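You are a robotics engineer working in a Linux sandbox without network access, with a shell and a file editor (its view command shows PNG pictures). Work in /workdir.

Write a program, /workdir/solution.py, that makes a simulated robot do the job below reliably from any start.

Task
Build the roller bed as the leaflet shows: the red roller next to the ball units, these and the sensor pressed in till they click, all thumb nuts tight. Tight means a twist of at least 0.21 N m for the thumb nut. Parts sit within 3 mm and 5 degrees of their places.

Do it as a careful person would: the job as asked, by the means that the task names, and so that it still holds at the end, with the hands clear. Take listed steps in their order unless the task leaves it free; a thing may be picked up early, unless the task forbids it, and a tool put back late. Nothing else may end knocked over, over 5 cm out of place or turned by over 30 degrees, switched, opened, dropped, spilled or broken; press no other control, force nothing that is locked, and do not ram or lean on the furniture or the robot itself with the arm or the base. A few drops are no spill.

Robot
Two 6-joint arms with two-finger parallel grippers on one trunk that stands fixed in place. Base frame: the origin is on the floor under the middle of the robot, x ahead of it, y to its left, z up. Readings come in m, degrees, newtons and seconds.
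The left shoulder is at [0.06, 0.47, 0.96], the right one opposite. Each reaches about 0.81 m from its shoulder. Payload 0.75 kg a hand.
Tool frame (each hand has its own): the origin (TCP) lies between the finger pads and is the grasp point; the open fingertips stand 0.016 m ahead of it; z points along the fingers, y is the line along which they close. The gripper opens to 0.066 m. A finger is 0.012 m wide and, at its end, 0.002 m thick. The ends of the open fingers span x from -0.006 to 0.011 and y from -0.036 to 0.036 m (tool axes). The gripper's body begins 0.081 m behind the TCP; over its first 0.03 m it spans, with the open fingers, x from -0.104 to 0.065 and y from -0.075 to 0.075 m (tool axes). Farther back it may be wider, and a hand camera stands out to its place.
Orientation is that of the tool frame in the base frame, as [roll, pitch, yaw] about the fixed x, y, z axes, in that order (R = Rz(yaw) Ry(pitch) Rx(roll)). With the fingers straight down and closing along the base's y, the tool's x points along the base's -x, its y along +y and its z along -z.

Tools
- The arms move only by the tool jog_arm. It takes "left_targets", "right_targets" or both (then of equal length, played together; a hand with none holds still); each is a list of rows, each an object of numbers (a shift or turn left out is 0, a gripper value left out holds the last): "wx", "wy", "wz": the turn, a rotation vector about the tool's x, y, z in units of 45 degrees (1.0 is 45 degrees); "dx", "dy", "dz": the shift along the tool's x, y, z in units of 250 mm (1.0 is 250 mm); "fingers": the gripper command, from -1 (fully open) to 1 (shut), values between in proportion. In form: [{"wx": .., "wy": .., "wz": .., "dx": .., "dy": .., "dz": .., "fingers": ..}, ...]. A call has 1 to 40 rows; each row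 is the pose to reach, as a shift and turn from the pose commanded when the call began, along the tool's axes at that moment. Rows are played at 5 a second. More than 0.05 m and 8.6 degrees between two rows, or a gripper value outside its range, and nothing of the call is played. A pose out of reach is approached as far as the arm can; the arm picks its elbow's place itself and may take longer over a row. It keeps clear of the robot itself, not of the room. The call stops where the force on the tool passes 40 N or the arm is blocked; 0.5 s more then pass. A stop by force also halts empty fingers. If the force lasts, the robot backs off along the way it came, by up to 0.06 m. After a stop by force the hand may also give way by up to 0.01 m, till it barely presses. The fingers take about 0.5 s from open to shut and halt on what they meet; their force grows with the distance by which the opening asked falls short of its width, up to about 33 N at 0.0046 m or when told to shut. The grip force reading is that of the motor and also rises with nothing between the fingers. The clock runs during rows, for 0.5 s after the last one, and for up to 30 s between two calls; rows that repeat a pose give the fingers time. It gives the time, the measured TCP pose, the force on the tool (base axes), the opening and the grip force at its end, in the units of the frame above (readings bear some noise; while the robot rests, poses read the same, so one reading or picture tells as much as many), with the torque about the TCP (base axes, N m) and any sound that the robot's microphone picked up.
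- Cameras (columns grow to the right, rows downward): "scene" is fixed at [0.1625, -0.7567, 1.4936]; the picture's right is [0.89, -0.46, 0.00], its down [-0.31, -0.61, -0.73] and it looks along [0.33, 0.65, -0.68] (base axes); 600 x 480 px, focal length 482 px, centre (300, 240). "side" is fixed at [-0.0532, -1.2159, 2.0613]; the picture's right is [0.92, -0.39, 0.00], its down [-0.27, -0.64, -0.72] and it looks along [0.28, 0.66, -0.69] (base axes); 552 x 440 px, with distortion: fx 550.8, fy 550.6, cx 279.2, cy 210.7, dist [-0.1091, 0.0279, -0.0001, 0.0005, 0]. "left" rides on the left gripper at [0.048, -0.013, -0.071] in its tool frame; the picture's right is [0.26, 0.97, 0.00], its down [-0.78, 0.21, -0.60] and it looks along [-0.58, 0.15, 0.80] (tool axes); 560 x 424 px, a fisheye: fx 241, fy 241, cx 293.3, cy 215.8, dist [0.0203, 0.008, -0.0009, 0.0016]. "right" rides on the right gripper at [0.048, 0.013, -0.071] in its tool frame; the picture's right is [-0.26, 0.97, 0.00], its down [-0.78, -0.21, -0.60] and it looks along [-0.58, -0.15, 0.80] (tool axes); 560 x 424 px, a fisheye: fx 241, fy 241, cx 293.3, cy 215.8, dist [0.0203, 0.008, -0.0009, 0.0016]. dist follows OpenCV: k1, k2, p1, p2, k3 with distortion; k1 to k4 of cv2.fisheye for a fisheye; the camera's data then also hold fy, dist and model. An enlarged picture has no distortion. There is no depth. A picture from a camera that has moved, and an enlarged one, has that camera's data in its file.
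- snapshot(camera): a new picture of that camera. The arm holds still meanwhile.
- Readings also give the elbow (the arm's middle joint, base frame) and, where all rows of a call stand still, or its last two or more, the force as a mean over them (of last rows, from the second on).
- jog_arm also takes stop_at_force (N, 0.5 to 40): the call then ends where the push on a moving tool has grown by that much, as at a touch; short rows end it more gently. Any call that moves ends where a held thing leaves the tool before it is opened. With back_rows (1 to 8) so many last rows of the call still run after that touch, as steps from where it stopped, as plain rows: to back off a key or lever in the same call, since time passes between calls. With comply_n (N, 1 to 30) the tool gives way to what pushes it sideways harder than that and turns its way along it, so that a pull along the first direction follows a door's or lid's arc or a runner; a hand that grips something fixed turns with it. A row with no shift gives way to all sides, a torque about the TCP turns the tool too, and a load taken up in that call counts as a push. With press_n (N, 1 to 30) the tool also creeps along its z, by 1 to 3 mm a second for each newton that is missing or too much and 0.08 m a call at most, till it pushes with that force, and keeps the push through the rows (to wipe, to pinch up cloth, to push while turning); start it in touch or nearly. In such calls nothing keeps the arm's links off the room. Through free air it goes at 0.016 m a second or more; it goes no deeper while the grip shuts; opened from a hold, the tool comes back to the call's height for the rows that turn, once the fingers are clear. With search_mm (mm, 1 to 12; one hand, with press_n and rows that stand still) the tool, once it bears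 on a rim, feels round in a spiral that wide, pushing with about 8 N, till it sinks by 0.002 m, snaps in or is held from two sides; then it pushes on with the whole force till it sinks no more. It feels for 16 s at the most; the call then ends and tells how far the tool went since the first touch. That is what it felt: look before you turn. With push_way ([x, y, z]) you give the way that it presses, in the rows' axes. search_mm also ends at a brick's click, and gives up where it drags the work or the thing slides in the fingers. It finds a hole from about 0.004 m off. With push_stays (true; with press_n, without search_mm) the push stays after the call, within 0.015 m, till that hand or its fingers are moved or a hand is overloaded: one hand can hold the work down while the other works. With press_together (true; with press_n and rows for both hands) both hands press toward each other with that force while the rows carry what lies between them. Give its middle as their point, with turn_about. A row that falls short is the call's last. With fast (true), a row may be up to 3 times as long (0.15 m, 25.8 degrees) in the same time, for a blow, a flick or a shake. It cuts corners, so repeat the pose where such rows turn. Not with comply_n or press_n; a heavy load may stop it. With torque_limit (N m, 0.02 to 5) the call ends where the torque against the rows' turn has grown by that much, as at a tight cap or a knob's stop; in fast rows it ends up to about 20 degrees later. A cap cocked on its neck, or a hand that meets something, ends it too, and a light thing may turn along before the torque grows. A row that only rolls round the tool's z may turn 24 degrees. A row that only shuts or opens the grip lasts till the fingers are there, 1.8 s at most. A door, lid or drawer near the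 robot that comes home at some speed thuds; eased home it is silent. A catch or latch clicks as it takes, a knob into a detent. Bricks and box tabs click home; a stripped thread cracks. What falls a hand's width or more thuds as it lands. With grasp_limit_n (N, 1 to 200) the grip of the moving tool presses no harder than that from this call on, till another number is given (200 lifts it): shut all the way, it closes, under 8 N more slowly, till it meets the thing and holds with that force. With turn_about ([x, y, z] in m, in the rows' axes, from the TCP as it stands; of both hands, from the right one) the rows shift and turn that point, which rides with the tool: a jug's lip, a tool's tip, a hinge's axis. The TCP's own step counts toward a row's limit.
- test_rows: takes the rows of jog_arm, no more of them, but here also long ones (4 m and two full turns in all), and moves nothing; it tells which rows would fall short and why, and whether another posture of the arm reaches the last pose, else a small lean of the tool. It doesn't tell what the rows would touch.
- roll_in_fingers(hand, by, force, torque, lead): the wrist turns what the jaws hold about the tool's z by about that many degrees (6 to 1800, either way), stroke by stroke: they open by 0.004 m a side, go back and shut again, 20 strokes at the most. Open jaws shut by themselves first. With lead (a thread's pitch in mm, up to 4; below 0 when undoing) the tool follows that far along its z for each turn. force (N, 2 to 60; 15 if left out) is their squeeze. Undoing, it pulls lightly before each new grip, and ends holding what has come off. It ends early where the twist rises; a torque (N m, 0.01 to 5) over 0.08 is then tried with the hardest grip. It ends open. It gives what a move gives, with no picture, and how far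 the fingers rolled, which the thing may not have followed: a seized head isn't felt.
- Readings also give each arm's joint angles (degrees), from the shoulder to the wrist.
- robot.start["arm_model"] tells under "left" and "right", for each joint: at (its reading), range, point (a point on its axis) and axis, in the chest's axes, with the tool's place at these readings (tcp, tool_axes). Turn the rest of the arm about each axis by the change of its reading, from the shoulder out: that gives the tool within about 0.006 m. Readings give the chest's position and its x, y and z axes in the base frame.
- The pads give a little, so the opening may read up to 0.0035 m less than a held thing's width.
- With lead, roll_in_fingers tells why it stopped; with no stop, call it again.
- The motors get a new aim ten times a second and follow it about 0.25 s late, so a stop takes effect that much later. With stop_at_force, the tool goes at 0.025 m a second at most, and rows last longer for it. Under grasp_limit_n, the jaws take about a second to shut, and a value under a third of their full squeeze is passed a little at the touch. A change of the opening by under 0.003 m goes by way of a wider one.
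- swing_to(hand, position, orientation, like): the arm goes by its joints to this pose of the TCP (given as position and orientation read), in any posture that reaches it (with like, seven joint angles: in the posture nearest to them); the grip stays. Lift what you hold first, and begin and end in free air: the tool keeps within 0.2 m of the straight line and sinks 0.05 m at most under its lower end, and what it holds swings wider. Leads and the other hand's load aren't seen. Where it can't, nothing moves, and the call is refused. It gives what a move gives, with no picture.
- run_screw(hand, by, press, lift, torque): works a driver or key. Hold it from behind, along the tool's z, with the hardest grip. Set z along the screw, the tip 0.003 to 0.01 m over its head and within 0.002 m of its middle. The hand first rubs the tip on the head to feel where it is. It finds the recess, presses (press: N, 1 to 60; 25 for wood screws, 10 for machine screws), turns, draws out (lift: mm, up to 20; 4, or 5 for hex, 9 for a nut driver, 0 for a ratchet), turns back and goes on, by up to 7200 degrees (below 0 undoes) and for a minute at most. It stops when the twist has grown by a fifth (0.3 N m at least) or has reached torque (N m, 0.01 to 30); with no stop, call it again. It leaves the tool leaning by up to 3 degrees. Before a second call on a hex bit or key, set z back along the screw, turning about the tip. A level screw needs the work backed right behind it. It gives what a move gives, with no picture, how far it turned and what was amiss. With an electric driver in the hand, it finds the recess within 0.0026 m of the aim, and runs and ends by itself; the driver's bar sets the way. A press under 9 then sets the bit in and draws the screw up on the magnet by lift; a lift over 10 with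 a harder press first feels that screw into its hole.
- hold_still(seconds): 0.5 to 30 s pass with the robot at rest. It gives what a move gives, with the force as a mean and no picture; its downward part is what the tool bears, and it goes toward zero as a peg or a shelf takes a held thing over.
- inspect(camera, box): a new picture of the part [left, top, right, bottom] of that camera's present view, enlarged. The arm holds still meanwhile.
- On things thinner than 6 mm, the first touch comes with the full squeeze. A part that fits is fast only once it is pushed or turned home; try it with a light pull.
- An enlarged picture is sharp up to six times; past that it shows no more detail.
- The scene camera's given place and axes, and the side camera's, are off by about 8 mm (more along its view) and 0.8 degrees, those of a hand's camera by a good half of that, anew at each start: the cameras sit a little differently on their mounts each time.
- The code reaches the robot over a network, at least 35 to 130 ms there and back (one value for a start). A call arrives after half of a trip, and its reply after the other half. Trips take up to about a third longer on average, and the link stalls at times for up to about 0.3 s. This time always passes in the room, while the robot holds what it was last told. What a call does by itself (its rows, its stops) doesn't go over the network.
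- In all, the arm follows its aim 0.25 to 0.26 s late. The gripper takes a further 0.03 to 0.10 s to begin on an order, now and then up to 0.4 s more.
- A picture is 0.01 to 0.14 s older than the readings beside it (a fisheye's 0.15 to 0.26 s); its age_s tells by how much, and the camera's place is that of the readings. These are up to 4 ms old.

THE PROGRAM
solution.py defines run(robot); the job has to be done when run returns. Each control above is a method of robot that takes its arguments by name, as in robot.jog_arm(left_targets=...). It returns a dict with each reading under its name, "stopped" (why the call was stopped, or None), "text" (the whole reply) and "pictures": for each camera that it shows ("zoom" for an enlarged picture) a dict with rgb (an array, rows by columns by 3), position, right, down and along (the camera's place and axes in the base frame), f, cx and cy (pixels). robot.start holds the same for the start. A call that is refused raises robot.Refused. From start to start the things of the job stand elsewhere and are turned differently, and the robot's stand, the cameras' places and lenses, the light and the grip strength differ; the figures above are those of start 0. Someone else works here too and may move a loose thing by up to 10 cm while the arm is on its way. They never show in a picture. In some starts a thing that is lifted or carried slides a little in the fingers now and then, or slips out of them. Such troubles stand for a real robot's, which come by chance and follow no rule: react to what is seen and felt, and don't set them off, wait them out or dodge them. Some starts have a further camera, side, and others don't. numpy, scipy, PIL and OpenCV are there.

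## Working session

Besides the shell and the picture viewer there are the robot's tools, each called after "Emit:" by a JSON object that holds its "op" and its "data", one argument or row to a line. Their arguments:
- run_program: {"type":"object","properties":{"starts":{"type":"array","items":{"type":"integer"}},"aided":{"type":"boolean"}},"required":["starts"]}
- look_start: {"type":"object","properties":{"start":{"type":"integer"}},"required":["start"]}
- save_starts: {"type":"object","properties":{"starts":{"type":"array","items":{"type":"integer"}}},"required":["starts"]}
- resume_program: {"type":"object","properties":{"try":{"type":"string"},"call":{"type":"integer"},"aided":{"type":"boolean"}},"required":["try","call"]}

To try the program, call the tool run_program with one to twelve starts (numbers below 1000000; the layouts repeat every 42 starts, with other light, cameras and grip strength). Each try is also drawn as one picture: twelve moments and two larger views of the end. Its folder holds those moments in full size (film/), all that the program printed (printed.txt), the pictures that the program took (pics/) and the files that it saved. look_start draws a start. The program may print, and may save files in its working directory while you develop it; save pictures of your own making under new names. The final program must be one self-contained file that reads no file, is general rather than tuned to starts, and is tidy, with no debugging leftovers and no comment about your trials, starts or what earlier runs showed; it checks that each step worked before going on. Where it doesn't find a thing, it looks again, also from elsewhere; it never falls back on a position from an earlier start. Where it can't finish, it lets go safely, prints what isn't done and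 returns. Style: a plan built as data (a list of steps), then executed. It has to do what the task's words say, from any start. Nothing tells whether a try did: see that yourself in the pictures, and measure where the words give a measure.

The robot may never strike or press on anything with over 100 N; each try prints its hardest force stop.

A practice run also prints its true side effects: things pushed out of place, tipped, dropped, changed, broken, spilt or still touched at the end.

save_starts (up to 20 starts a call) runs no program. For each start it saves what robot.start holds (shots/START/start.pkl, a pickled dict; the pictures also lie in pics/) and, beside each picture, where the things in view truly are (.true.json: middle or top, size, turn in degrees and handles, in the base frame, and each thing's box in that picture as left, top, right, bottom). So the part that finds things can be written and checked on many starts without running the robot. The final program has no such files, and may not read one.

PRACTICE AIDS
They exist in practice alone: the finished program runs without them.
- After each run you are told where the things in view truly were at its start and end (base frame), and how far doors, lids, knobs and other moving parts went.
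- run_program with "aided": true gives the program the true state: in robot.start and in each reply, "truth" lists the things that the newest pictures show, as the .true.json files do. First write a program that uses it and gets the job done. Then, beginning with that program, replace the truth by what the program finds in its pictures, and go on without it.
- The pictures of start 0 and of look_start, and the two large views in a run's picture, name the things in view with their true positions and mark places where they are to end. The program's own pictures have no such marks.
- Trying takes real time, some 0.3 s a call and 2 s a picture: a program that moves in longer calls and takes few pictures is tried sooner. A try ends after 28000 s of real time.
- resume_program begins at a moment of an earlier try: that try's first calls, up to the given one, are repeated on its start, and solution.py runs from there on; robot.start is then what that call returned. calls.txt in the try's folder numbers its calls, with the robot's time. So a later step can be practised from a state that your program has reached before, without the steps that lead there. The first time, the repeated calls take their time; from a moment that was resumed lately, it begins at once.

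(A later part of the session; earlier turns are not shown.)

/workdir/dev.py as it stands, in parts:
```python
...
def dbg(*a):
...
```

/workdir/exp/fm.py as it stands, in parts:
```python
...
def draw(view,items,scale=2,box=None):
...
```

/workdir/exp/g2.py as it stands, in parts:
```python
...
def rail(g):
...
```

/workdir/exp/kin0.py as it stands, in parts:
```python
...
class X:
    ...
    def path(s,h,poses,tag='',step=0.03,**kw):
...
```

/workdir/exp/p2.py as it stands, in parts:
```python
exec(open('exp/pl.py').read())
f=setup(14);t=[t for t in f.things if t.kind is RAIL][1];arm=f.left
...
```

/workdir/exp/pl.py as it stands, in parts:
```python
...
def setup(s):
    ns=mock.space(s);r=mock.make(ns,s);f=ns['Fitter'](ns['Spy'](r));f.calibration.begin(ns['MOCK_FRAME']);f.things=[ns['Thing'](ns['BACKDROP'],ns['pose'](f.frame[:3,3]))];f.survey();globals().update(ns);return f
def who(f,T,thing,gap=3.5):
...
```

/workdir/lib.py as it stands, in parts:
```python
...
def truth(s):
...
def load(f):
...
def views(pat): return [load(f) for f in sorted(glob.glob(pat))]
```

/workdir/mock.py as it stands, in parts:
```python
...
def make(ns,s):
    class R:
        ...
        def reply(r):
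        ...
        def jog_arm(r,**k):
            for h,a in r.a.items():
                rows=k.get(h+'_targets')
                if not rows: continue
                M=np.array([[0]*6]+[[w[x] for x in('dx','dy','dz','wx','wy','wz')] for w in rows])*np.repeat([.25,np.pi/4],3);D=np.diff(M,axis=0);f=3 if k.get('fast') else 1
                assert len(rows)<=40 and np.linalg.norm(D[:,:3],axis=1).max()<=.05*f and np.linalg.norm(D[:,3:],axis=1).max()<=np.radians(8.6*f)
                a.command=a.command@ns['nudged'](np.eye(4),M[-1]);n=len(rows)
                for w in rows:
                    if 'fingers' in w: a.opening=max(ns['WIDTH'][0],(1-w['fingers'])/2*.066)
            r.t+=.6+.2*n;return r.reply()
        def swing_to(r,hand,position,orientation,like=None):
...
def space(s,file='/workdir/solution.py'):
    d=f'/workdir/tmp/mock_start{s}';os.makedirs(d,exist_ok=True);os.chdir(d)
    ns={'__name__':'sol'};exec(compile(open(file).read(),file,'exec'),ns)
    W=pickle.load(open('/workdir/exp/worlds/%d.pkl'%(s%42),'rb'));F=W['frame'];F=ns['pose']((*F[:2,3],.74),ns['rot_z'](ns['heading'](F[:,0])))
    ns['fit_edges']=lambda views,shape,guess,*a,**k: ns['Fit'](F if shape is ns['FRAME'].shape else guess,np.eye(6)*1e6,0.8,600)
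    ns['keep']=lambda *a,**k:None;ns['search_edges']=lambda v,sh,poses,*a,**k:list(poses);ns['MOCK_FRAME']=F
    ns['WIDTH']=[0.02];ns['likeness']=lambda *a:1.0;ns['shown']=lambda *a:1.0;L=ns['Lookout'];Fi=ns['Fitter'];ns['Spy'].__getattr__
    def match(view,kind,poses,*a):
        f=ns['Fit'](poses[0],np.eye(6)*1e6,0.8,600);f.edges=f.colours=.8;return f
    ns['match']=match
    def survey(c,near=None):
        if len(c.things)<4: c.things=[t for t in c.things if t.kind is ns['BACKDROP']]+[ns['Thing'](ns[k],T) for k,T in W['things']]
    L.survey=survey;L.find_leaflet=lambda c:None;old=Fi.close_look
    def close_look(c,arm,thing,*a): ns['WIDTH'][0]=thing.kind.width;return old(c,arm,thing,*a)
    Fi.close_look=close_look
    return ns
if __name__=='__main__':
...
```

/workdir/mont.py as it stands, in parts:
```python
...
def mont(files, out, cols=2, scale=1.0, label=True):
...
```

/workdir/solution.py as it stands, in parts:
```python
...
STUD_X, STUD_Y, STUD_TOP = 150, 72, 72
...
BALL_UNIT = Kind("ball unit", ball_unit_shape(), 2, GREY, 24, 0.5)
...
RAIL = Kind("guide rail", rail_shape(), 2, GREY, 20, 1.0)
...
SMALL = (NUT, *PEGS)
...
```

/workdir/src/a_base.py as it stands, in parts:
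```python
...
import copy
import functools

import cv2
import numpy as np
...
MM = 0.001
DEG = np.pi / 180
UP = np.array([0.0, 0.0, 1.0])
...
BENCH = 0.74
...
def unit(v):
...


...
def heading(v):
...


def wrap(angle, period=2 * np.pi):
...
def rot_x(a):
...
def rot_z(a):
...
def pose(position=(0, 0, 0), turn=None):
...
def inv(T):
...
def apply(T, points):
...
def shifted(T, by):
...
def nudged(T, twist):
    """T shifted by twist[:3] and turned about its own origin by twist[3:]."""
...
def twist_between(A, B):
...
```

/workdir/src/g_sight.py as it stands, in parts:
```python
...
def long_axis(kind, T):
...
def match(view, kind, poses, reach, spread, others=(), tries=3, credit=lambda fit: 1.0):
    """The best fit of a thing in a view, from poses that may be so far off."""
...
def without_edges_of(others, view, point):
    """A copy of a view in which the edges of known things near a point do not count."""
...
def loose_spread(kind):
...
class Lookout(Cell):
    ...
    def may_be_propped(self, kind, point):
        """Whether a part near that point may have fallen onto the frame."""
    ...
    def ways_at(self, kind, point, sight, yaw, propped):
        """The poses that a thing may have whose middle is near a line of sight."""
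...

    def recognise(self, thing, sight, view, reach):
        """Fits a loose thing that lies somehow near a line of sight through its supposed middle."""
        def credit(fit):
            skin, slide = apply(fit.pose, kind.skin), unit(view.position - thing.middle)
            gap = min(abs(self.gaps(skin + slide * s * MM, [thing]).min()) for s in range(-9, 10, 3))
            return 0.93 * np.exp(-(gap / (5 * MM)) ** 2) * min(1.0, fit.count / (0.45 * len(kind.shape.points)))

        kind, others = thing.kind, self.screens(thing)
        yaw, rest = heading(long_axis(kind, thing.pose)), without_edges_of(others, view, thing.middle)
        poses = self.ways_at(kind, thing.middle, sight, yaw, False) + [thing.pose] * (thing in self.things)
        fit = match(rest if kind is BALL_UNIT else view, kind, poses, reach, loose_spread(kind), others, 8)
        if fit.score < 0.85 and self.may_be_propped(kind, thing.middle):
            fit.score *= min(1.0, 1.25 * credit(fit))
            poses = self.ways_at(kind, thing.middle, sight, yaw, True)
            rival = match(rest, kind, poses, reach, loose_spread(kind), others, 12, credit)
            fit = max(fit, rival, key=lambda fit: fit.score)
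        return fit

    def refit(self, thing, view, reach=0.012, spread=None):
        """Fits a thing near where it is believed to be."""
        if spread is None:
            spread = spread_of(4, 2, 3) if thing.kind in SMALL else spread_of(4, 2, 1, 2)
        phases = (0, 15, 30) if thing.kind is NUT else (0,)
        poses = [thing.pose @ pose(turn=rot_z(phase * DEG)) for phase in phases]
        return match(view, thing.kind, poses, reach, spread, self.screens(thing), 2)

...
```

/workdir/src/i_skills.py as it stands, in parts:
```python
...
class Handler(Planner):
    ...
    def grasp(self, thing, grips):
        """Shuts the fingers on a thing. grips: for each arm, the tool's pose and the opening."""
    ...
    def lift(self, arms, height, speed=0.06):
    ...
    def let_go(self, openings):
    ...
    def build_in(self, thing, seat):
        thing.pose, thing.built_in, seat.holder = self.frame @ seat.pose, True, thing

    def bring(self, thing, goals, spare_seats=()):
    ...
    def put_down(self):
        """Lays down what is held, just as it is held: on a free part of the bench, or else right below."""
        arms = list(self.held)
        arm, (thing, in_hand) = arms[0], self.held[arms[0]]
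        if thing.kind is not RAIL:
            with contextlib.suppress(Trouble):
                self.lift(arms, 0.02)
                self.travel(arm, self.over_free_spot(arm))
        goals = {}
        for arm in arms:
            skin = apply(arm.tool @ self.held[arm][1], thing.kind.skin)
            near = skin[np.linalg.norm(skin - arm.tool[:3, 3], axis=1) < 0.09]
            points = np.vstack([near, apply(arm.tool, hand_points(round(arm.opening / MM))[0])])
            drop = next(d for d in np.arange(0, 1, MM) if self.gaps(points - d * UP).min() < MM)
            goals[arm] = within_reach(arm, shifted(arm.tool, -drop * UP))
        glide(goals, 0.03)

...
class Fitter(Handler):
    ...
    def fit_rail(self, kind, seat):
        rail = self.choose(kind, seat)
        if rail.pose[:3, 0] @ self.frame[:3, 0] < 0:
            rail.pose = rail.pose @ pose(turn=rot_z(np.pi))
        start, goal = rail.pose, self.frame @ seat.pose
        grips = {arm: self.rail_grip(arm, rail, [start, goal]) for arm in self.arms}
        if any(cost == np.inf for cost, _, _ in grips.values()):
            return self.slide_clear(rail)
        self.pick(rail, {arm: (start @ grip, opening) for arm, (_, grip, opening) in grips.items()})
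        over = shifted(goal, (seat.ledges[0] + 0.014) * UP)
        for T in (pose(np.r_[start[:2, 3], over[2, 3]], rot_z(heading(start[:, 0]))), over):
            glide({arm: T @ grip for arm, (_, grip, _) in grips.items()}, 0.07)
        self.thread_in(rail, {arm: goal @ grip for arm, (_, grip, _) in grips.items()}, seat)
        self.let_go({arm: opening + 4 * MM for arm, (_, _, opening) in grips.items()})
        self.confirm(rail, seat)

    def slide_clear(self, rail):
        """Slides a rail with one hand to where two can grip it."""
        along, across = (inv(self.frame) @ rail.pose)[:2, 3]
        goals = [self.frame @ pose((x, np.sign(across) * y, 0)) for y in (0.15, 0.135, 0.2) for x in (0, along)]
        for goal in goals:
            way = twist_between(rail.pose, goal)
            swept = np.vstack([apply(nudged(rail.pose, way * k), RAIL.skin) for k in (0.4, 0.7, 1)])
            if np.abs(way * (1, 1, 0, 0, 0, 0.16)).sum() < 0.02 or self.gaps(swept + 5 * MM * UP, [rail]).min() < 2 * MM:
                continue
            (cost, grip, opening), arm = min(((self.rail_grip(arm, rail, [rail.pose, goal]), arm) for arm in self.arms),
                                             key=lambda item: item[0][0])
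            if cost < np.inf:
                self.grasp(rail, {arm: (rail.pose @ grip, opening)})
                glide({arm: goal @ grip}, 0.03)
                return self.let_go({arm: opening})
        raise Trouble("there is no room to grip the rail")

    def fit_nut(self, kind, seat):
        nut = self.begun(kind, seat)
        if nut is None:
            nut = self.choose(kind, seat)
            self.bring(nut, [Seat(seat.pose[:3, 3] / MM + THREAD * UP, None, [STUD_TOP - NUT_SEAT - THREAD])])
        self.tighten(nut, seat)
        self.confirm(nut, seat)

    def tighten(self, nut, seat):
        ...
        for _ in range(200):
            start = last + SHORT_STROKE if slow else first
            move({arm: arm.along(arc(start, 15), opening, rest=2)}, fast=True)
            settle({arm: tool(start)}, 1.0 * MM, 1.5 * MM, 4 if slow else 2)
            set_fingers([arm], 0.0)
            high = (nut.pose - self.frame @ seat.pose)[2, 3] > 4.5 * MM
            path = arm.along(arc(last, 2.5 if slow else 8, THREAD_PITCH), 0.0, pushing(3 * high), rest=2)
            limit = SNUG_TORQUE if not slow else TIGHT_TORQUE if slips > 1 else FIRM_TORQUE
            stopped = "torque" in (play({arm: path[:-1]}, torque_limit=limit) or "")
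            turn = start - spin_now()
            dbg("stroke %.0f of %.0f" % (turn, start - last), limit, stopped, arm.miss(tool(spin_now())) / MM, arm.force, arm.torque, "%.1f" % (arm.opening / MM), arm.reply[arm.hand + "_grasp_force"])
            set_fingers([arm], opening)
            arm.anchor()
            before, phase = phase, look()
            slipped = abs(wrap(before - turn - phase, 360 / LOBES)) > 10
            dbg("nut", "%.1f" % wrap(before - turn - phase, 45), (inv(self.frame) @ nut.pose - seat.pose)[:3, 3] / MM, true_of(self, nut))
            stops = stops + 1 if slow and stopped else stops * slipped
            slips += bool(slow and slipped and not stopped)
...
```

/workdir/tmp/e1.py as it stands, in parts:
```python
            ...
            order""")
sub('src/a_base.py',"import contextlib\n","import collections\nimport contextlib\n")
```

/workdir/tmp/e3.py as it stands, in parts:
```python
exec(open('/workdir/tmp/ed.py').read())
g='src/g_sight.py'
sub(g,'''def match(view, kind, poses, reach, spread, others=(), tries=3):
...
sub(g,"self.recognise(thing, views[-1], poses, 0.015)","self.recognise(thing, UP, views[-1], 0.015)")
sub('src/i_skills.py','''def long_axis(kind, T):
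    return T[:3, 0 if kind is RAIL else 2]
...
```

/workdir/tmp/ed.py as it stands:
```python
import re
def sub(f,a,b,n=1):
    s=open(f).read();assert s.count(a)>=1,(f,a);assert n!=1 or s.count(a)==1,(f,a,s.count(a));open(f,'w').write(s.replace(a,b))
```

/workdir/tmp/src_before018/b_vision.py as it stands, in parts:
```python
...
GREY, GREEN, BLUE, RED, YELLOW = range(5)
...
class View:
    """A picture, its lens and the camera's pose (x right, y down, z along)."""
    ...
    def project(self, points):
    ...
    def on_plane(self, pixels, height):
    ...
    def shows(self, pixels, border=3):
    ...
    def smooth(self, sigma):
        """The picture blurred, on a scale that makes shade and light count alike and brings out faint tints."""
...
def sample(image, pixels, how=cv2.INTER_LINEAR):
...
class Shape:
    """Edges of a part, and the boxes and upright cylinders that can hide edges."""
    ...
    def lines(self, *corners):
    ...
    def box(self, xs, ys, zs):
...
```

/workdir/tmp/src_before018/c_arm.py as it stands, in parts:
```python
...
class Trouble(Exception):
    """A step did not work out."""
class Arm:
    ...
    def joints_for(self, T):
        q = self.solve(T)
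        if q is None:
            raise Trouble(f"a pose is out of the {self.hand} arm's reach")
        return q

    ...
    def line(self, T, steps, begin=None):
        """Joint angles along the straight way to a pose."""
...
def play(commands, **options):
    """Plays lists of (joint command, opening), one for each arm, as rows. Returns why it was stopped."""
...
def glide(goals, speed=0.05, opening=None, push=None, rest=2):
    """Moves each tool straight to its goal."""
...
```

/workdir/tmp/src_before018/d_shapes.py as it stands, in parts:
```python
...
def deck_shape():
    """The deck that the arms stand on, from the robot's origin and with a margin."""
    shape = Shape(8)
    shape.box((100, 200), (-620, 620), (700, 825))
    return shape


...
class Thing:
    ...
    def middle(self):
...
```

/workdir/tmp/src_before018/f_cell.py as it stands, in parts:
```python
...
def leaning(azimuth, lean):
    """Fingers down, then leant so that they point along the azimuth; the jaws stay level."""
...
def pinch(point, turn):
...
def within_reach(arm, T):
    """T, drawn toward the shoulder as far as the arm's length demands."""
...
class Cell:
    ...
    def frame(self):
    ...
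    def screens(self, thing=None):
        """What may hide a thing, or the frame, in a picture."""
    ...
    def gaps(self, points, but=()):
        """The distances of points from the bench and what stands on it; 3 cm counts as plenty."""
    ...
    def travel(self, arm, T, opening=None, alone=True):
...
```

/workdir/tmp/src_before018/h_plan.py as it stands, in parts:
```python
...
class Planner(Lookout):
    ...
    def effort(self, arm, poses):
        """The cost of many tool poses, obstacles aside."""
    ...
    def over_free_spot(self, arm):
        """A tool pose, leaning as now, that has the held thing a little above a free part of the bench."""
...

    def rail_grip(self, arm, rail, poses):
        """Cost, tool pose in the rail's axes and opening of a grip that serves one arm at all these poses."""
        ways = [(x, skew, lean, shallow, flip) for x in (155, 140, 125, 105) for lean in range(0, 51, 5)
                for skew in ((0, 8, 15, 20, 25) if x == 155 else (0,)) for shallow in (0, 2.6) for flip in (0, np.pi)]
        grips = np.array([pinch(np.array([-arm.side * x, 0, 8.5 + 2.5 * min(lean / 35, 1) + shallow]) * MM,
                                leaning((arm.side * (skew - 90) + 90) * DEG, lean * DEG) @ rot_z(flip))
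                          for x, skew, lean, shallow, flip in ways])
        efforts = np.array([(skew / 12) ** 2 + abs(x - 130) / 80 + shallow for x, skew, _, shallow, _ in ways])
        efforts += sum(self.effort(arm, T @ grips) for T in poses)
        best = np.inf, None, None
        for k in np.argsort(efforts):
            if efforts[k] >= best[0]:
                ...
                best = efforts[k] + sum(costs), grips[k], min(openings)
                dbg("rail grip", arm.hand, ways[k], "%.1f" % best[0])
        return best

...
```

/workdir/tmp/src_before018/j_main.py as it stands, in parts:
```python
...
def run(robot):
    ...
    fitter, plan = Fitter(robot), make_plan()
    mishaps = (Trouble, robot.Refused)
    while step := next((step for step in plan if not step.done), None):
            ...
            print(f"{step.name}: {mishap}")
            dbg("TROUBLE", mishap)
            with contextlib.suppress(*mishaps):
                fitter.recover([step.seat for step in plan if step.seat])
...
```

View /workdir/tmp/a.png

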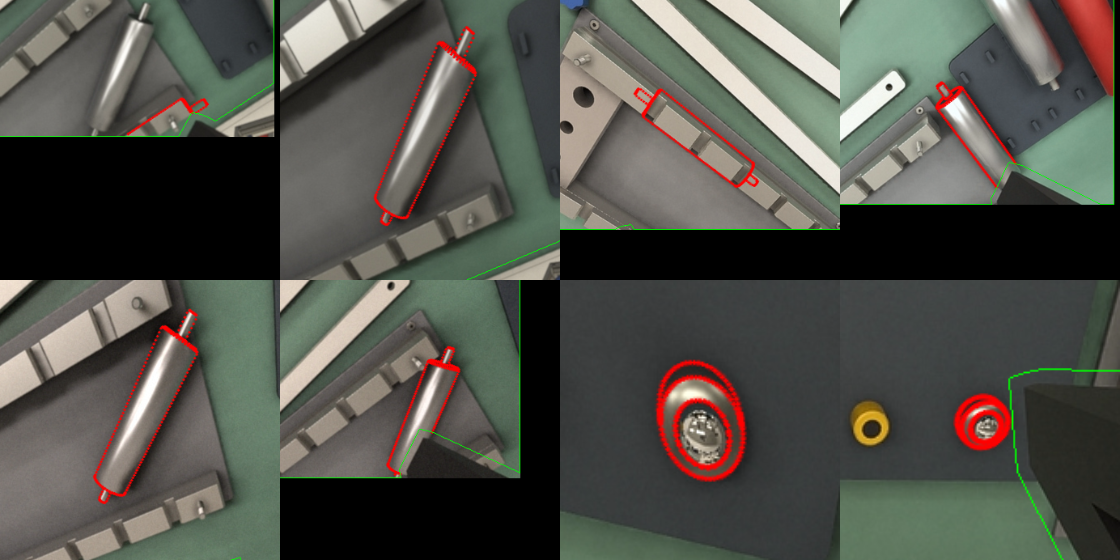

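```bash
cd /workdir && cat > tmp/e4.py <<'E'
exec(open('/workdir/tmp/ed.py').read())
g='src/g_sight.py'
a=open(g).read()
i=a.index("    def recognise(");j=a.index("    def refit(")
a=a[:i]+'''    def recognise(self, thing, sight, view, reach):
        """Fits a loose thing that lies somehow near a line of sight through its supposed middle."""
        def credit(fit):
            """A thing near the frame has to be in plain view and to rest on something, not in it."""
            if not propped:
                return 1.0
            skin, slide = apply(fit.pose, kind.skin), unit(view.position - thing.middle)
            gap = min(abs(self.gaps(skin + slide * s * MM, [thing]).min()) for s in range(-9, 13, 3))
            share = fit.count / len(kind.shape.points)
            return np.exp(-(gap / (6 * MM)) ** 2) * min(1.0, share / (0.4 if kind in SMALL else 0.65))

        kind, others, propped = thing.kind, self.screens(thing), self.may_be_propped(thing.kind, thing.middle)
        yaw, rest = heading(long_axis(kind, thing.pose)), without_edges_of(others, view, thing.middle)
        poses = self.ways_at(kind, thing.middle, sight, yaw, False) + [thing.pose] * (thing in self.things)
        fit = match(rest if kind is BALL_UNIT else view, kind, poses, reach, loose_spread(kind), others, 8, credit)
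        if propped and fit.score < 0.85:
            poses = self.ways_at(kind, thing.middle, sight, yaw, True)
            rival = match(rest, kind, poses, reach, loose_spread(kind), others, 12, credit)
            return rival if rival.score > fit.score + 0.05 else fit
        return fit

'''+a[j:]
open(g,'w').write(a)
k='src/i_skills.py'
sub(k,'''            stopped = "torque" in (play({arm: path[:-1]}, torque_limit=limit) or "")
''','''            reason = play({arm: path[:-1]}, torque_limit=limit) or ""
            stopped = "torque" in reason or "twist" in reason
''')
sub(k,'''        thing.pose, thing.built_in, seat.holder = self.frame @ seat.pose, True, thing
''','''        thing.pose, thing.built_in, seat.holder, self.astray = self.frame @ seat.pose, True, thing, None
''')
sub(k,'''        """Lays down what is held, just as it is held: on a free part of the bench, or else right below."""
        arms = list(self.held)
        arm, (thing, in_hand) = arms[0], self.held[arms[0]]
        if thing.kind is not RAIL:
            with contextlib.suppress(Trouble):
                self.lift(arms, 0.02)
                self.travel(arm, self.over_free_spot(arm))
''','''        """Lays down what is held, just as it is held: on a free part of the bench, a rail just beside the wall."""
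        arms = list(self.held)
        arm, thing = arms[0], self.held[arms[0]][0]
        _, y, z = apply(inv(self.frame) @ arm.tool, arm.tip) / MM
        with contextlib.suppress(Trouble):
            if thing.kind is not RAIL:
                self.lift(arms, 0.02)
                self.travel(arm, self.over_free_spot(arm))
            elif z > STUD_TOP and 50 < abs(y) < 110:
                aside = self.frame[:3, 1] * (np.sign(y) * (35 if abs(y) < 85 else 120) - y) * MM
                glide({arm: within_reach(arm, shifted(arm.tool, aside)) for arm in arms}, 0.03)
''')
sub('src/j_main.py',"mishaps = (Trouble, robot.Refused)","mishaps = (Trouble, robot.Refused, ValueError, cv2.error)")
sub('src/j_main.py','''            dbg("TROUBLE", mishap)
''','''            dbg("TROUBLE", mishap, *([__import__("traceback").format_exc()] * (not isinstance(mishap, Trouble))))
''')
m='mock.py'
sub(m,"            r.t+=.6+.2*n;return r.reply()","""            r.t+=.6+.2*n;d=r.reply()
            if ns.get('SNAP'): d['text']='a snap'
            if 'torque_limit' in k:
                r.strokes=getattr(r,'strokes',0)+1
                if r.strokes%6>2 or k['torque_limit']>.2: d['stopped']='the torque rose'
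            return d""")
sub(m,"if len(c.things)<4: c.things=[t for t in c.things if t.kind is ns['BACKDROP']]","if len(c.things)<6: c.things=[t for t in c.things if t.kind in(ns['BACKDROP'],ns['DECK'])]")
sub(m,"    Fi.close_look=close_look\n","""    Fi.close_look=close_look;op=Fi.press
    def press(c,*a): ns['SNAP']=1;op(c,*a);ns['SNAP']=0
    Fi.press=press;L.recognise=lambda c,thing,sight,view,reach:match(view,thing.kind,[thing.pose])
""")
sub('exp/pl.py',"ns['pose'](f.frame[:3,3]))]","ns['pose'](f.frame[:3,3])),ns['Thing'](ns['DECK'],np.eye(4))]")
E
python3 tmp/e4.py; ./build.sh exp/x0.py && time ./py mock.py 1 2>&1 | tail -20
```

```text
The roller bed is built.
1 ok time 949 calls 396 pics 171
real	0m38.702s
user	0m38.804s
sys	0m0.087s
```

```bash
cd /workdir && (./py mock.py 2 3 4 6 7 8 9 > tmp/o0 2>&1 & ./py mock.py 10 12 13 14 17 19 > tmp/o1 2>&1; wait; cat tmp/o0 tmp/o1 | uniq -c | cut -c1-250)
```

```text
      1 The roller bed is built.
      1 2 ok time 963 calls 387 pics 166
      1 The roller bed is built.
      1 3 ok time 881 calls 372 pics 165
      1 The roller bed is built.
      1 4 ok time 909 calls 362 pics 162
      1 The roller bed is built.
      1 6 ok time 930 calls 390 pics 172
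      1 put on the far guide rail: there is no room to grip the rail
     10 put on the near guide rail: there is no room to grip the rail
      1 Not done: put on the near guide rail; tighten the far left thumb nut; tighten the far right thumb nut; tighten the near left thumb nut; tighten the near right thumb nut
      1 7 ok time 515 calls 208 pics 118
      1 The roller bed is built.
      1 8 ok time 913 calls 375 pics 166
      1 tighten the near right thumb nut: a pose is out of the right arm's reach
      9 tighten the near right thumb nut: no thumb nut is to be found
      1 Not done: tighten the near right thumb nut
      1 9 ok time 883 calls 354 pics 155
      1 The roller bed is built.
      1 10 ok time 1036 calls 428 pics 186
      1 The roller bed is built.
      1 12 ok time 959 calls 393 pics 173
      1 The roller bed is built.
      1 13 ok time 889 calls 363 pics 161
      1 put on the far guide rail: there is no room to grip the rail
     10 put on the near guide rail: no guide rail is to be found
      1 Not done: put on the near guide rail; tighten the far left thumb nut; tighten the far right thumb nut; tighten the near left thumb nut; tighten the near right thumb nut
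      1 14 ok time 587 calls 234 pics 117
      1 The roller bed is built.
      1 17 ok time 1067 calls 424 pics 184
      1 The roller bed is built.
      1 19 ok time 935 calls 382 pics 168
```

```bash
cd /workdir && sed -i "s/L.survey=survey;/L.survey=survey;L.seek=lambda c,t:None;/" mock.py && cat exp/w.py | head -30; grep -h -A14 "STEP put on the far" tmp/mock_start7/log.txt tmp/mock_start14/log.txt | grep -v "sight" | cut -c1-170; grep -B8 -m1 TROUBLE tmp/mock_start9/log.txt | cut -c1-170
```

```text
from lib import *
for l in sys.argv[1:]:
    W=pickle.load(open('exp/worlds/%s.pkl'%l,'rb'));print(l,W['frame'][:3,3]*1000)
    for k,T in W['things']: print('  ',k,T[:3,3]*1000,T[:3,2],'%.0f'%(heading(T[:,0])/DEG))
[257 435 212] STEP put on the far guide rail
[260 443 212] study guide rail 0.80 0.80 [0. 0. 0.] [0. 0. 1.]
[261 443 214] TROUBLE there is no room to grip the rail
[261 443 214] STEP put on the far guide rail
[263 445 214] study guide rail 0.80 0.80 [0. 0. 0.] [-0.  0.  1.]
[264 445 214] rail grip left (155, 0, 0, 0, 0) 1.9
[264 445 214] rail grip right (125, 0, 0, 0, 0) 1.6
[267 454 214] close left guide rail 0.80 n 600 [0. 0. 0. 0. 0. 0.]
[268 454 214] close right guide rail 0.80 n 600 [0. 0. 0. 0. 0. 0.]
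[270 457 214] at grip [ 0.1  -0.14  0.22] [0.05 0.06 0.02]
[271 459 214] shut [20.0, 20.0]
[274 462 214] close left guide rail 0.80 n 600 [-0.1  -1.93  0.82 -0.45 -0.02 -0.  ]
[275 462 214] close right guide rail 0.80 n 600 [0. 0. 0. 0. 0. 0.]
[280 470 214] close left guide rail 0.80 n 600 [-0.09 -0.73  0.02 -0.27 -0.   -0.  ]
[282 470 214] close right guide rail 0.80 n 600 [0. 0. 0. 0. 0. 0.]
--
[284 478 184] STEP put on the far guide rail
[287 487 184] study guide rail 0.80 0.80 [0. 0. 0.] [0. 0. 1.]
[288 487 184] rail grip left (155, 8, 45, 0, 3.141592653589793) 4.7
[288 487 184] rail grip left (155, 8, 40, 0, 3.141592653589793) 4.6
[288 487 184] rail grip left (125, 0, 0, 0, 0) 1.7
[288 487 184] rail grip left (125, 0, 5, 0, 0) 1.7
[288 487 184] rail grip right (125, 0, 0, 0, 0) 3.3
[288 487 184] rail grip right (125, 0, 5, 0, 0) 3.3
[288 487 184] rail grip right (105, 0, 0, 0, 0) 2.6
[288 487 184] rail grip right (105, 0, 5, 0, 0) 2.6
[291 496 184] close left guide rail 0.80 n 600 [0. 0. 0. 0. 0. 0.]
[293 500 184] at grip [ 0.14 -0.11  0.29]
[294 501 184] shut [20.0]
[297 509 184] STEP put on the far guide rail
[299 512 184] study guide rail 0.80 0.80 [0. 0. 0.] [-0.  0.  1.]
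[300 512 185] rail grip left (155, 20, 45, 2.6, 3.141592653589793) 11.4
[300 512 185] TROUBLE there is no room to grip the rail
[303 515 185] seated? red roller 0.80 [ 0. -0.  0.] 0.0
[306 517 185] seated? steel roller 0.80 [0. 0. 0.] 0.0
[309 519 185] seated? steel roller 0.80 [-0.  0.  0.] 0.0
[312 520 185] seated? steel roller 0.80 [ 0. -0.  0.] 0.0
[315 522 185] seated? steel roller 0.80 [0. 0. 0.] 0.0
[315 522 185] STEP put on the far guide rail
[317 525 185] study guide rail 0.80 0.80 [0. 0. 0.] [-0.  0.  1.]
[318 525 186] rail grip left (155, 20, 45, 2.6, 3.141592653589793) 11.4
[318 525 186] rail grip right (155, 15, 40, 0, 3.141592653589793) 6.6
[321 536 186] close left guide rail 0.80 n 600 [0. 0. 0. 0. 0. 0.]
[322 536 186] close right guide rail 0.80 n 600 [0. 0. 0. 0. 0. 0.]
[324 540 186] at grip [ 0.08 -0.03  0.06] [0.1  0.06 0.14]
[325 541 186] shut [20.0, 20.0]
[328 545 186] close left guide rail 0.80 n 600 [ 0.06 -1.84 -0.17 -0.52 -0.    0.15]
[329 545 186] close right guide rail 0.80 n 600 [0. 0. 0. 0. 0. 0.]
[334 552 186] close left guide rail 0.80 n 600 [ 0.21 -1.   -0.22 -0.39  0.    0.08]
[336 552 186] close right guide rail 0.80 n 600 [0. 0. 0. 0. 0. 0.]
[485 835 323] STEP tighten the near right thumb nut
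[488 843 323] study thumb nut 0.80 0.80 [0. 0. 0.] [ 0. -0. -1.]
[489 843 332] leg thumb nut right 140 cost 1.1+2.0 then 5.2 [286.19  55.1   13.1 ] [-0.71 -0.7   0.  ]
[491 846 332] close right thumb nut 0.80 n 600 [0. 0. 0. 0. 0. 0.]
[493 850 332] at grip [ 0.06 -0.02  0.03]
[494 851 332] shut [27.0]
[497 854 332] close right thumb nut 0.80 n 600 [0. 0. 0. 0. 0. 0.]
[499 862 332] close right thumb nut 0.80 n 600 [0. 0. 0. 0. 0. 0.]
[499 862 332] TROUBLE a pose is out of the right arm's reach
```

```bash
cd /workdir && cat > exp/map.py <<'E'
from lib import *
ims=[]
for l in sys.argv[1:]:
    W=pickle.load(open('exp/worlds/%s.pkl'%l,'rb'));im=np.full((300,600,3),255,np.uint8)
    px=lambda P:np.int32(np.c_[300-P[:,1]*450,370-P[:,0]*450]*8)
    for k,T in [('FRAME',W['frame']),('DECK',np.eye(4))]+sorted(W['things'],key=lambda t:t[0] not in('BOARD','REST')):
        K=globals()[k];col={BLUE:(0,0,255),RED:(255,0,0),YELLOW:(200,160,0)}.get(K.colour,(0,0,0) if K.width else (170,170,170))
        for s in K.solids: cv2.polylines(im,[cv2.convexHull(px(apply(T,s)))],True,col,1,shift=3)
    cv2.putText(im,l,(5,20),0,0.6,(0,0,0));ims.append(im)
    print(l,W['frame'][:2,3]*1000,[(np.round((inv(W['frame'])@T)[:2,3]*1000),round(wrap(heading((inv(W['frame'])@T)[:,0]),np.pi)/DEG)) for k,T in W['things'] if k=='RAIL'])
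mont(ims,'tmp/a.png',2)
E
./py exp/map.py 7 14 12 9
```

```text
7 [426.09 -30.83] [(array([ 104., -210.]), 2), (array([  47., -142.]), -5)]
14 [578.15  24.04] [(array([  60., -192.]), -2), (array([  -6., -112.]), -3)]
12 [479.69  22.29] [(array([ -17., -119.]), 5), (array([  22., -185.]), 3)]
9 [470.12 -76.88] [(array([  -7., -133.]), -2), (array([ -35., -197.]), 8)]
```

View /workdir/tmp/a.png

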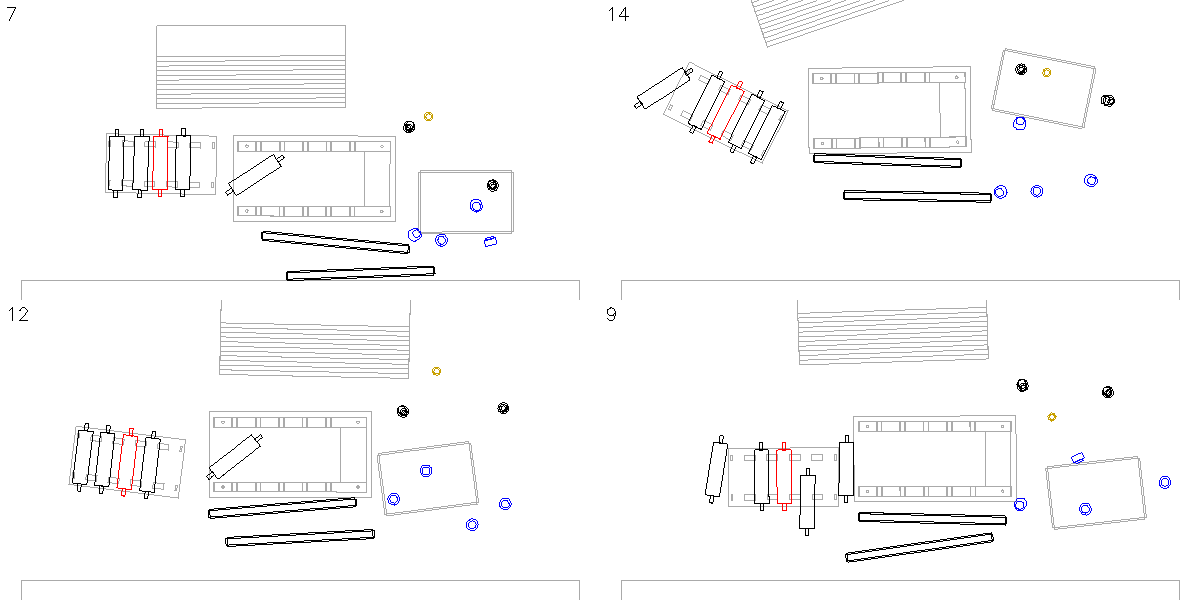

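```bash
cd /workdir && cat > tmp/q.py <<'E'
from lib import *
ims=[]
S=Shape(8);S.lines((183,-600,810),(183,600,810));S2=Shape(20);S2.lines((183,-600,740),(183,600,740))
W=pickle.load(open('exp/worlds/7.pkl','rb'))
for v in views('runs/013_start91/v/*tile*'):
    c=v.on_plane(v.centre,BENCH)
    if c[0]<0.36 and abs(c[1])<0.2:
        ims.append(cv2.resize(draw(v,[(S,np.eye(4))],1),(400,400),interpolation=cv2.INTER_AREA));print(v.position)
st=pickle.load(open('shots/7/start.pkl','rb'))
for c in st['pictures']:
    v=View(st['pictures'][c]);print(c,v.position);ims.append(cv2.resize(draw(v,[(S,np.eye(4))],1),(400,400),interpolation=cv2.INTER_AREA))
mont(ims,'tmp/a.png',3)
for s in range(20): print(s,[(round(t['centre'][0]*1000),round(t['yaw'])) for t in truth(s) if 'rail' in t['name']],end='; ')
E
./py tmp/q.py
```

```text
scene [0.8  0.63 1.4 ]
right [ 0.32 -0.19  1.12]
left [0.28 0.11 1.13]
side [-0.08  0.67  1.96]
0 [(385, -94), (457, -93)]; 1 [(374, -89), (449, -85)]; 2 [(285, -91), (342, 84)]; 3 [(260, -89), (336, 76)]; 4 [(322, -94), (412, 89)]; 5 [(284, -88), (353, -87)]; 6 [(385, -88), (438, -93)]; 7 [(216, -88), (283, 85)]; 8 [(269, 91), (339, -85)]; 9 [(277, 98), (342, -92)]; 10 [(381, -90), (429, -90)]; 11 [(306, 83), (384, -95)]; 12 [(289, 93), (356, -85)]; 13 [(274, -97), (342, -86)]; 14 [(382, 88), (463, -93)]; 15 [(283, 90), (338, -95)]; 16 [(281, -93), (333, -90)]; 17 [(322, 93), (371, -91)]; 18 [(389, -90), (453, -94)]; 19 [(263, -90), (326, -98)]; 
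```

View /workdir/tmp/a.png

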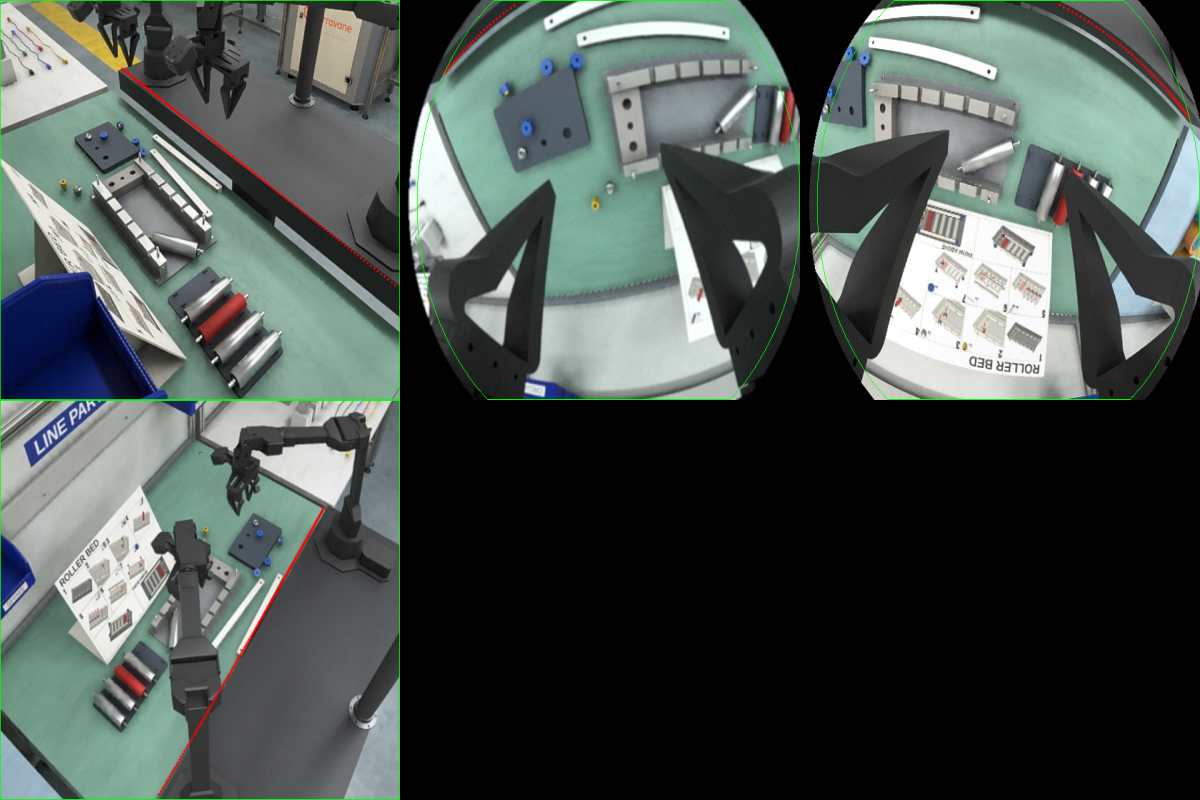

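```bash
cd /workdir && cat > tmp/q.py <<'E'
from lib import *
X,Z=np.meshgrid(np.arange(120,221,1.0),np.arange(720,861,1.0));acc=np.zeros(X.shape);cnt=np.zeros(X.shape)
vs=[]
for pat in ('runs/013_start*/v/*tile*','runs/014_start*/v/*study*','runs/013_start*/v/*study*','runs/015_start8/v/*study*','runs/015_start8/v/*frame*','runs/015_start11/v/*frame*'):
  for f in sorted(glob.glob(pat)):
    v=load(f)
    ys=[y for y in np.arange(-0.35,0.36,0.02) if v.shows(v.project(np.array([0.17,y,0.8]))) and (np.array([0.17,y,0.8])-v.position)@v.pose[:3,2]>0.05]
    if len(ys)<5: continue
    im=v.smooth(0.8);g=np.sqrt((cv2.Sobel(im,cv2.CV_32F,1,0)**2+cv2.Sobel(im,cv2.CV_32F,0,1)**2).sum(2));g=np.log(g+10)
    a=np.zeros(X.shape);n=np.zeros(X.shape)
    for y in ys:
        px=v.project(np.stack([X*MM,0*X+y,Z*MM],-1));ok=v.shows(px);a+=sample(g,px)*ok;n+=ok
    a=a/np.maximum(n,1);a=np.where(n>3,a-np.median(a[n>3]),0);s=v.position-(0.17,0,0.8);vs.append((np.arctan2(s[0],s[2])/DEG,a))
ang=np.array([a for a,_ in vs]);print(np.histogram(ang,np.arange(-20,90,10))[0])
for lo in range(-20,80,10):
    b=[a for an,a in vs if lo<=an<lo+10]
    if b: acc+=np.clip(np.mean(b,0),0,0.8)
im=cv2.resize(np.uint8(255*acc/acc.max())[::-1],None,fx=5,fy=5);im=cv2.cvtColor(im,cv2.COLOR_GRAY2RGB)
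for x in range(120,221,10): cv2.putText(im,str(x),((x-120)*5-10,12),0,0.35,(255,255,0));cv2.line(im,((x-120)*5+2,15),((x-120)*5+2,700),(90,0,0))
for z in range(720,861,10): cv2.putText(im,str(z),(0,(860-z)*5+6),0,0.35,(255,255,0))
mont([im],'tmp/a.png',1)
E
./py tmp/q.py
```

```text
[ 0  0  2 35  4  0  2  2  8  3]
```

View /workdir/tmp/a.png

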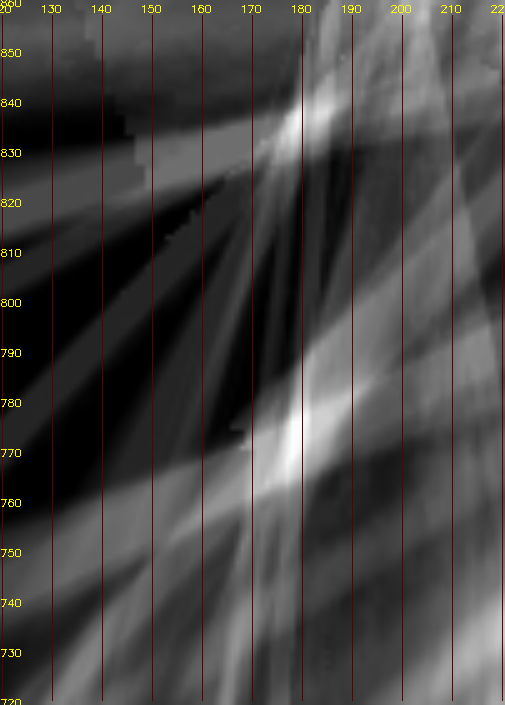

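```bash
cd /workdir && cat > tmp/e5.py <<'E'
exec(open('/workdir/tmp/ed.py').read())
sub('src/d_shapes.py',"shape.box((100, 200), (-620, 620), (700, 825))","shape.box((60, 183), (-620, 620), (700, 838))")
h='src/h_plan.py'
a=open(h).read()
i=a.index("    def rail_grip(");j=a.index("        efforts += sum(self.effort(arm, T @ grips)")
a=a[:i]+'''    def rail_grip(self, arm, rail, poses, cants=(0,)):
        """Cost, tool pose in the rail's axes and opening of a grip that serves one arm at all these poses."""
        ways = [(x, skew, lean, shallow, flip, cant) for x in (155, 140, 125, 105) for lean in range(0, 51, 5)
                for skew in ((0, 8, 15, 20, 25) if x == 155 else (0,)) for shallow in (0, 2.6)
                for flip in (0, np.pi) for cant in cants]
        grips = np.array([pinch(np.array([-arm.side * x, 0, 8.5 + 2.5 * min(lean / 35, 1) + shallow]) * MM,
                                rot_x(cant * DEG) @ leaning((arm.side * (skew - 90) + 90) * DEG, lean * DEG)
                                @ rot_z(flip)) for x, skew, lean, shallow, flip, cant in ways])
        efforts = np.array([(skew / 12) ** 2 + abs(x - 130) / 80 + shallow + (cant / 10) ** 2
                            for x, skew, _, shallow, _, cant in ways])
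'''+a[j:]
open(h,'w').write(a)
k='src/i_skills.py'
a=open(k).read()
i=a.index("    def slide_clear(");j=a.index("    def fit_nut(")
a=a[:i]+'''    def slide_clear(self, rail, seated):
        """Slides a rail with one hand to where two can grip it."""
        along, across = (inv(self.frame) @ rail.pose)[:2, 3]
        for y, x in itertools.product((0.15, 0.135, 0.18, 0.21), (0, along, -0.05, 0.05)):
            goal = self.frame @ pose((x, np.sign(across) * y, 0))
            way = twist_between(rail.pose, goal)
            swept = np.vstack([apply(nudged(rail.pose, way * k), RAIL.skin) for k in (0.4, 0.7, 1)])
            if self.gaps(swept + 5 * MM * UP, [rail]).min() < 2 * MM \\
                    or any(self.rail_grip(arm, rail, [goal, seated])[0] == np.inf for arm in self.arms):
                continue
            grips = {arm: self.rail_grip(arm, rail, [rail.pose, goal], (0, -12, 12, -20, 20)) for arm in self.arms}
            arm, (cost, grip, opening) = min(grips.items(), key=lambda item: item[1][0])
            if cost < np.inf:
                self.grasp(rail, {arm: (rail.pose @ grip, opening)})
                glide({arm: goal @ grip}, 0.03)
                return self.let_go({arm: opening})
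        raise Trouble("there is no room to grip the rail")

'''+a[j:]
open(k,'w').write(a)
sub(k,"return self.slide_clear(rail)","return self.slide_clear(rail, goal)")
sub('src/a_base.py',"import functools\n","import functools\nimport itertools\n")
sub('src/c_arm.py','''        if q is None:
            raise Trouble(f"a pose''','''        if q is None:
            dbg("unreachable", T[:3, 3], T[:3, 2], self.q / DEG)
            raise Trouble(f"a pose''')
sub(h,'''                dbg("rail grip", arm.hand, ways[k], "%.1f" % best[0])
        return best''','''                way = ways[k]
        dbg("rail grip", arm.hand, best[0] < np.inf and way, "%.1f" % best[0])
        return best''')
E
python3 tmp/e5.py; ./build.sh exp/x0.py; (./py mock.py 7 9 > tmp/o0 2>&1 & ./py mock.py 14 12 > tmp/o1 2>&1; wait; cat tmp/o0 tmp/o1 | uniq -c | cut -c1-250); grep -h "rail grip\|unreach" tmp/mock_start{7,9,14,12}/log.txt
```

```text
      1 The roller bed is built.
      1 7 ok time 972 calls 390 pics 172
      1 tighten the near right thumb nut: a pose is out of the right arm's reach
      1 The roller bed is built.
      1 9 ok time 1041 calls 410 pics 178
      1 put on the far guide rail: there is no room to grip the rail
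      1 The roller bed is built.
      1 14 ok time 1036 calls 423 pics 194
      1 The roller bed is built.
      1 12 ok time 959 calls 393 pics 173
[261 444 28] rail grip left False inf
[261 444 28] rail grip right False inf
[261 444 29] rail grip left (155, 0, 0, 0, 0, 0) 2.2
[261 444 29] rail grip right (105, 0, 0, 0, 0, 0) 2.8
[261 444 30] rail grip left (105, 0, 0, 0, 0, -12) 6.5
[261 444 34] rail grip right False inf
[274 477 34] rail grip left (155, 0, 0, 0, 0, 0) 1.9
[274 477 34] rail grip right (140, 0, 0, 0, 0, 0) 1.9
[309 529 35] rail grip left (105, 0, 0, 0, 0, 0) 2.2
[309 529 35] rail grip right (125, 0, 0, 0, 0, 0) 1.9
[271 470 79] rail grip left False inf
[271 470 79] rail grip right (125, 0, 0, 0, 0, 0) 1.6
[271 470 79] rail grip left (155, 0, 15, 0, 0, 0) 2.9
[271 470 79] rail grip right (125, 0, 0, 0, 0, 0) 1.7
[271 470 79] rail grip left (125, 0, 0, 0, 0, 0) 1.8
[271 470 79] rail grip right (125, 0, 0, 0, 0, 0) 2.0
[284 500 79] rail grip left (155, 0, 20, 0, 0, 0) 2.6
[284 500 80] rail grip right (125, 0, 0, 0, 0, 0) 1.6
[319 552 80] rail grip left (155, 0, 0, 0, 0, 0) 1.7
[319 552 80] rail grip right (125, 0, 0, 0, 0, 0) 1.6
[514 903 103] unreachable [ 0.53 -0.36  0.76] [-0.54  0.54 -0.64] [  -0.13   65.59   47.11   33.96  104.62 -137.74]
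[288 487 19] rail grip left (155, 8, 40, 0, 3.141592653589793, 0) 4.6
[288 487 19] rail grip right False inf
[288 487 19] rail grip left (155, 8, 40, 0, 3.141592653589793, 0) 4.4
[288 487 19] rail grip right (155, 20, 40, 0, 0, 0) 7.9
[288 487 20] rail grip left (125, 0, 5, 0, 0, 0) 1.7
[288 487 20] rail grip right (105, 0, 5, 0, 0, 0) 2.6
[300 512 21] rail grip left (155, 20, 45, 2.6, 3.141592653589793, 0) 11.4
[300 512 21] rail grip right False inf
[318 525 21] rail grip left (155, 8, 40, 0, 3.141592653589793, 0) 4.4
[318 525 21] rail grip right (155, 15, 45, 0, 0, 0) 6.9
[352 583 25] rail grip left (155, 20, 45, 2.6, 3.141592653589793, 0) 11.7
[352 583 25] rail grip right (155, 0, 20, 0, 0, 0) 3.0
[259 445 60] rail grip left (155, 0, 0, 0, 0, 0) 1.9
[259 445 60] rail grip right (155, 0, 10, 0, 0, 0) 2.3
[293 496 60] rail grip left (155, 0, 0, 0, 0, 0) 1.8
[293 496 63] rail grip right False inf
[293 496 63] rail grip left (155, 0, 0, 0, 0, 0) 1.8
[293 496 63] rail grip right (125, 0, 0, 0, 0, 0) 1.4
[293 496 63] rail grip left (125, 0, 0, 0, 0, 0) 1.7
[293 496 67] rail grip right (105, 0, 0, 0, 0, 12) 5.3
[304 513 67] rail grip left (155, 0, 0, 0, 0, 0) 1.8
[304 513 67] rail grip right (125, 0, 0, 0, 0, 0) 1.4
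```

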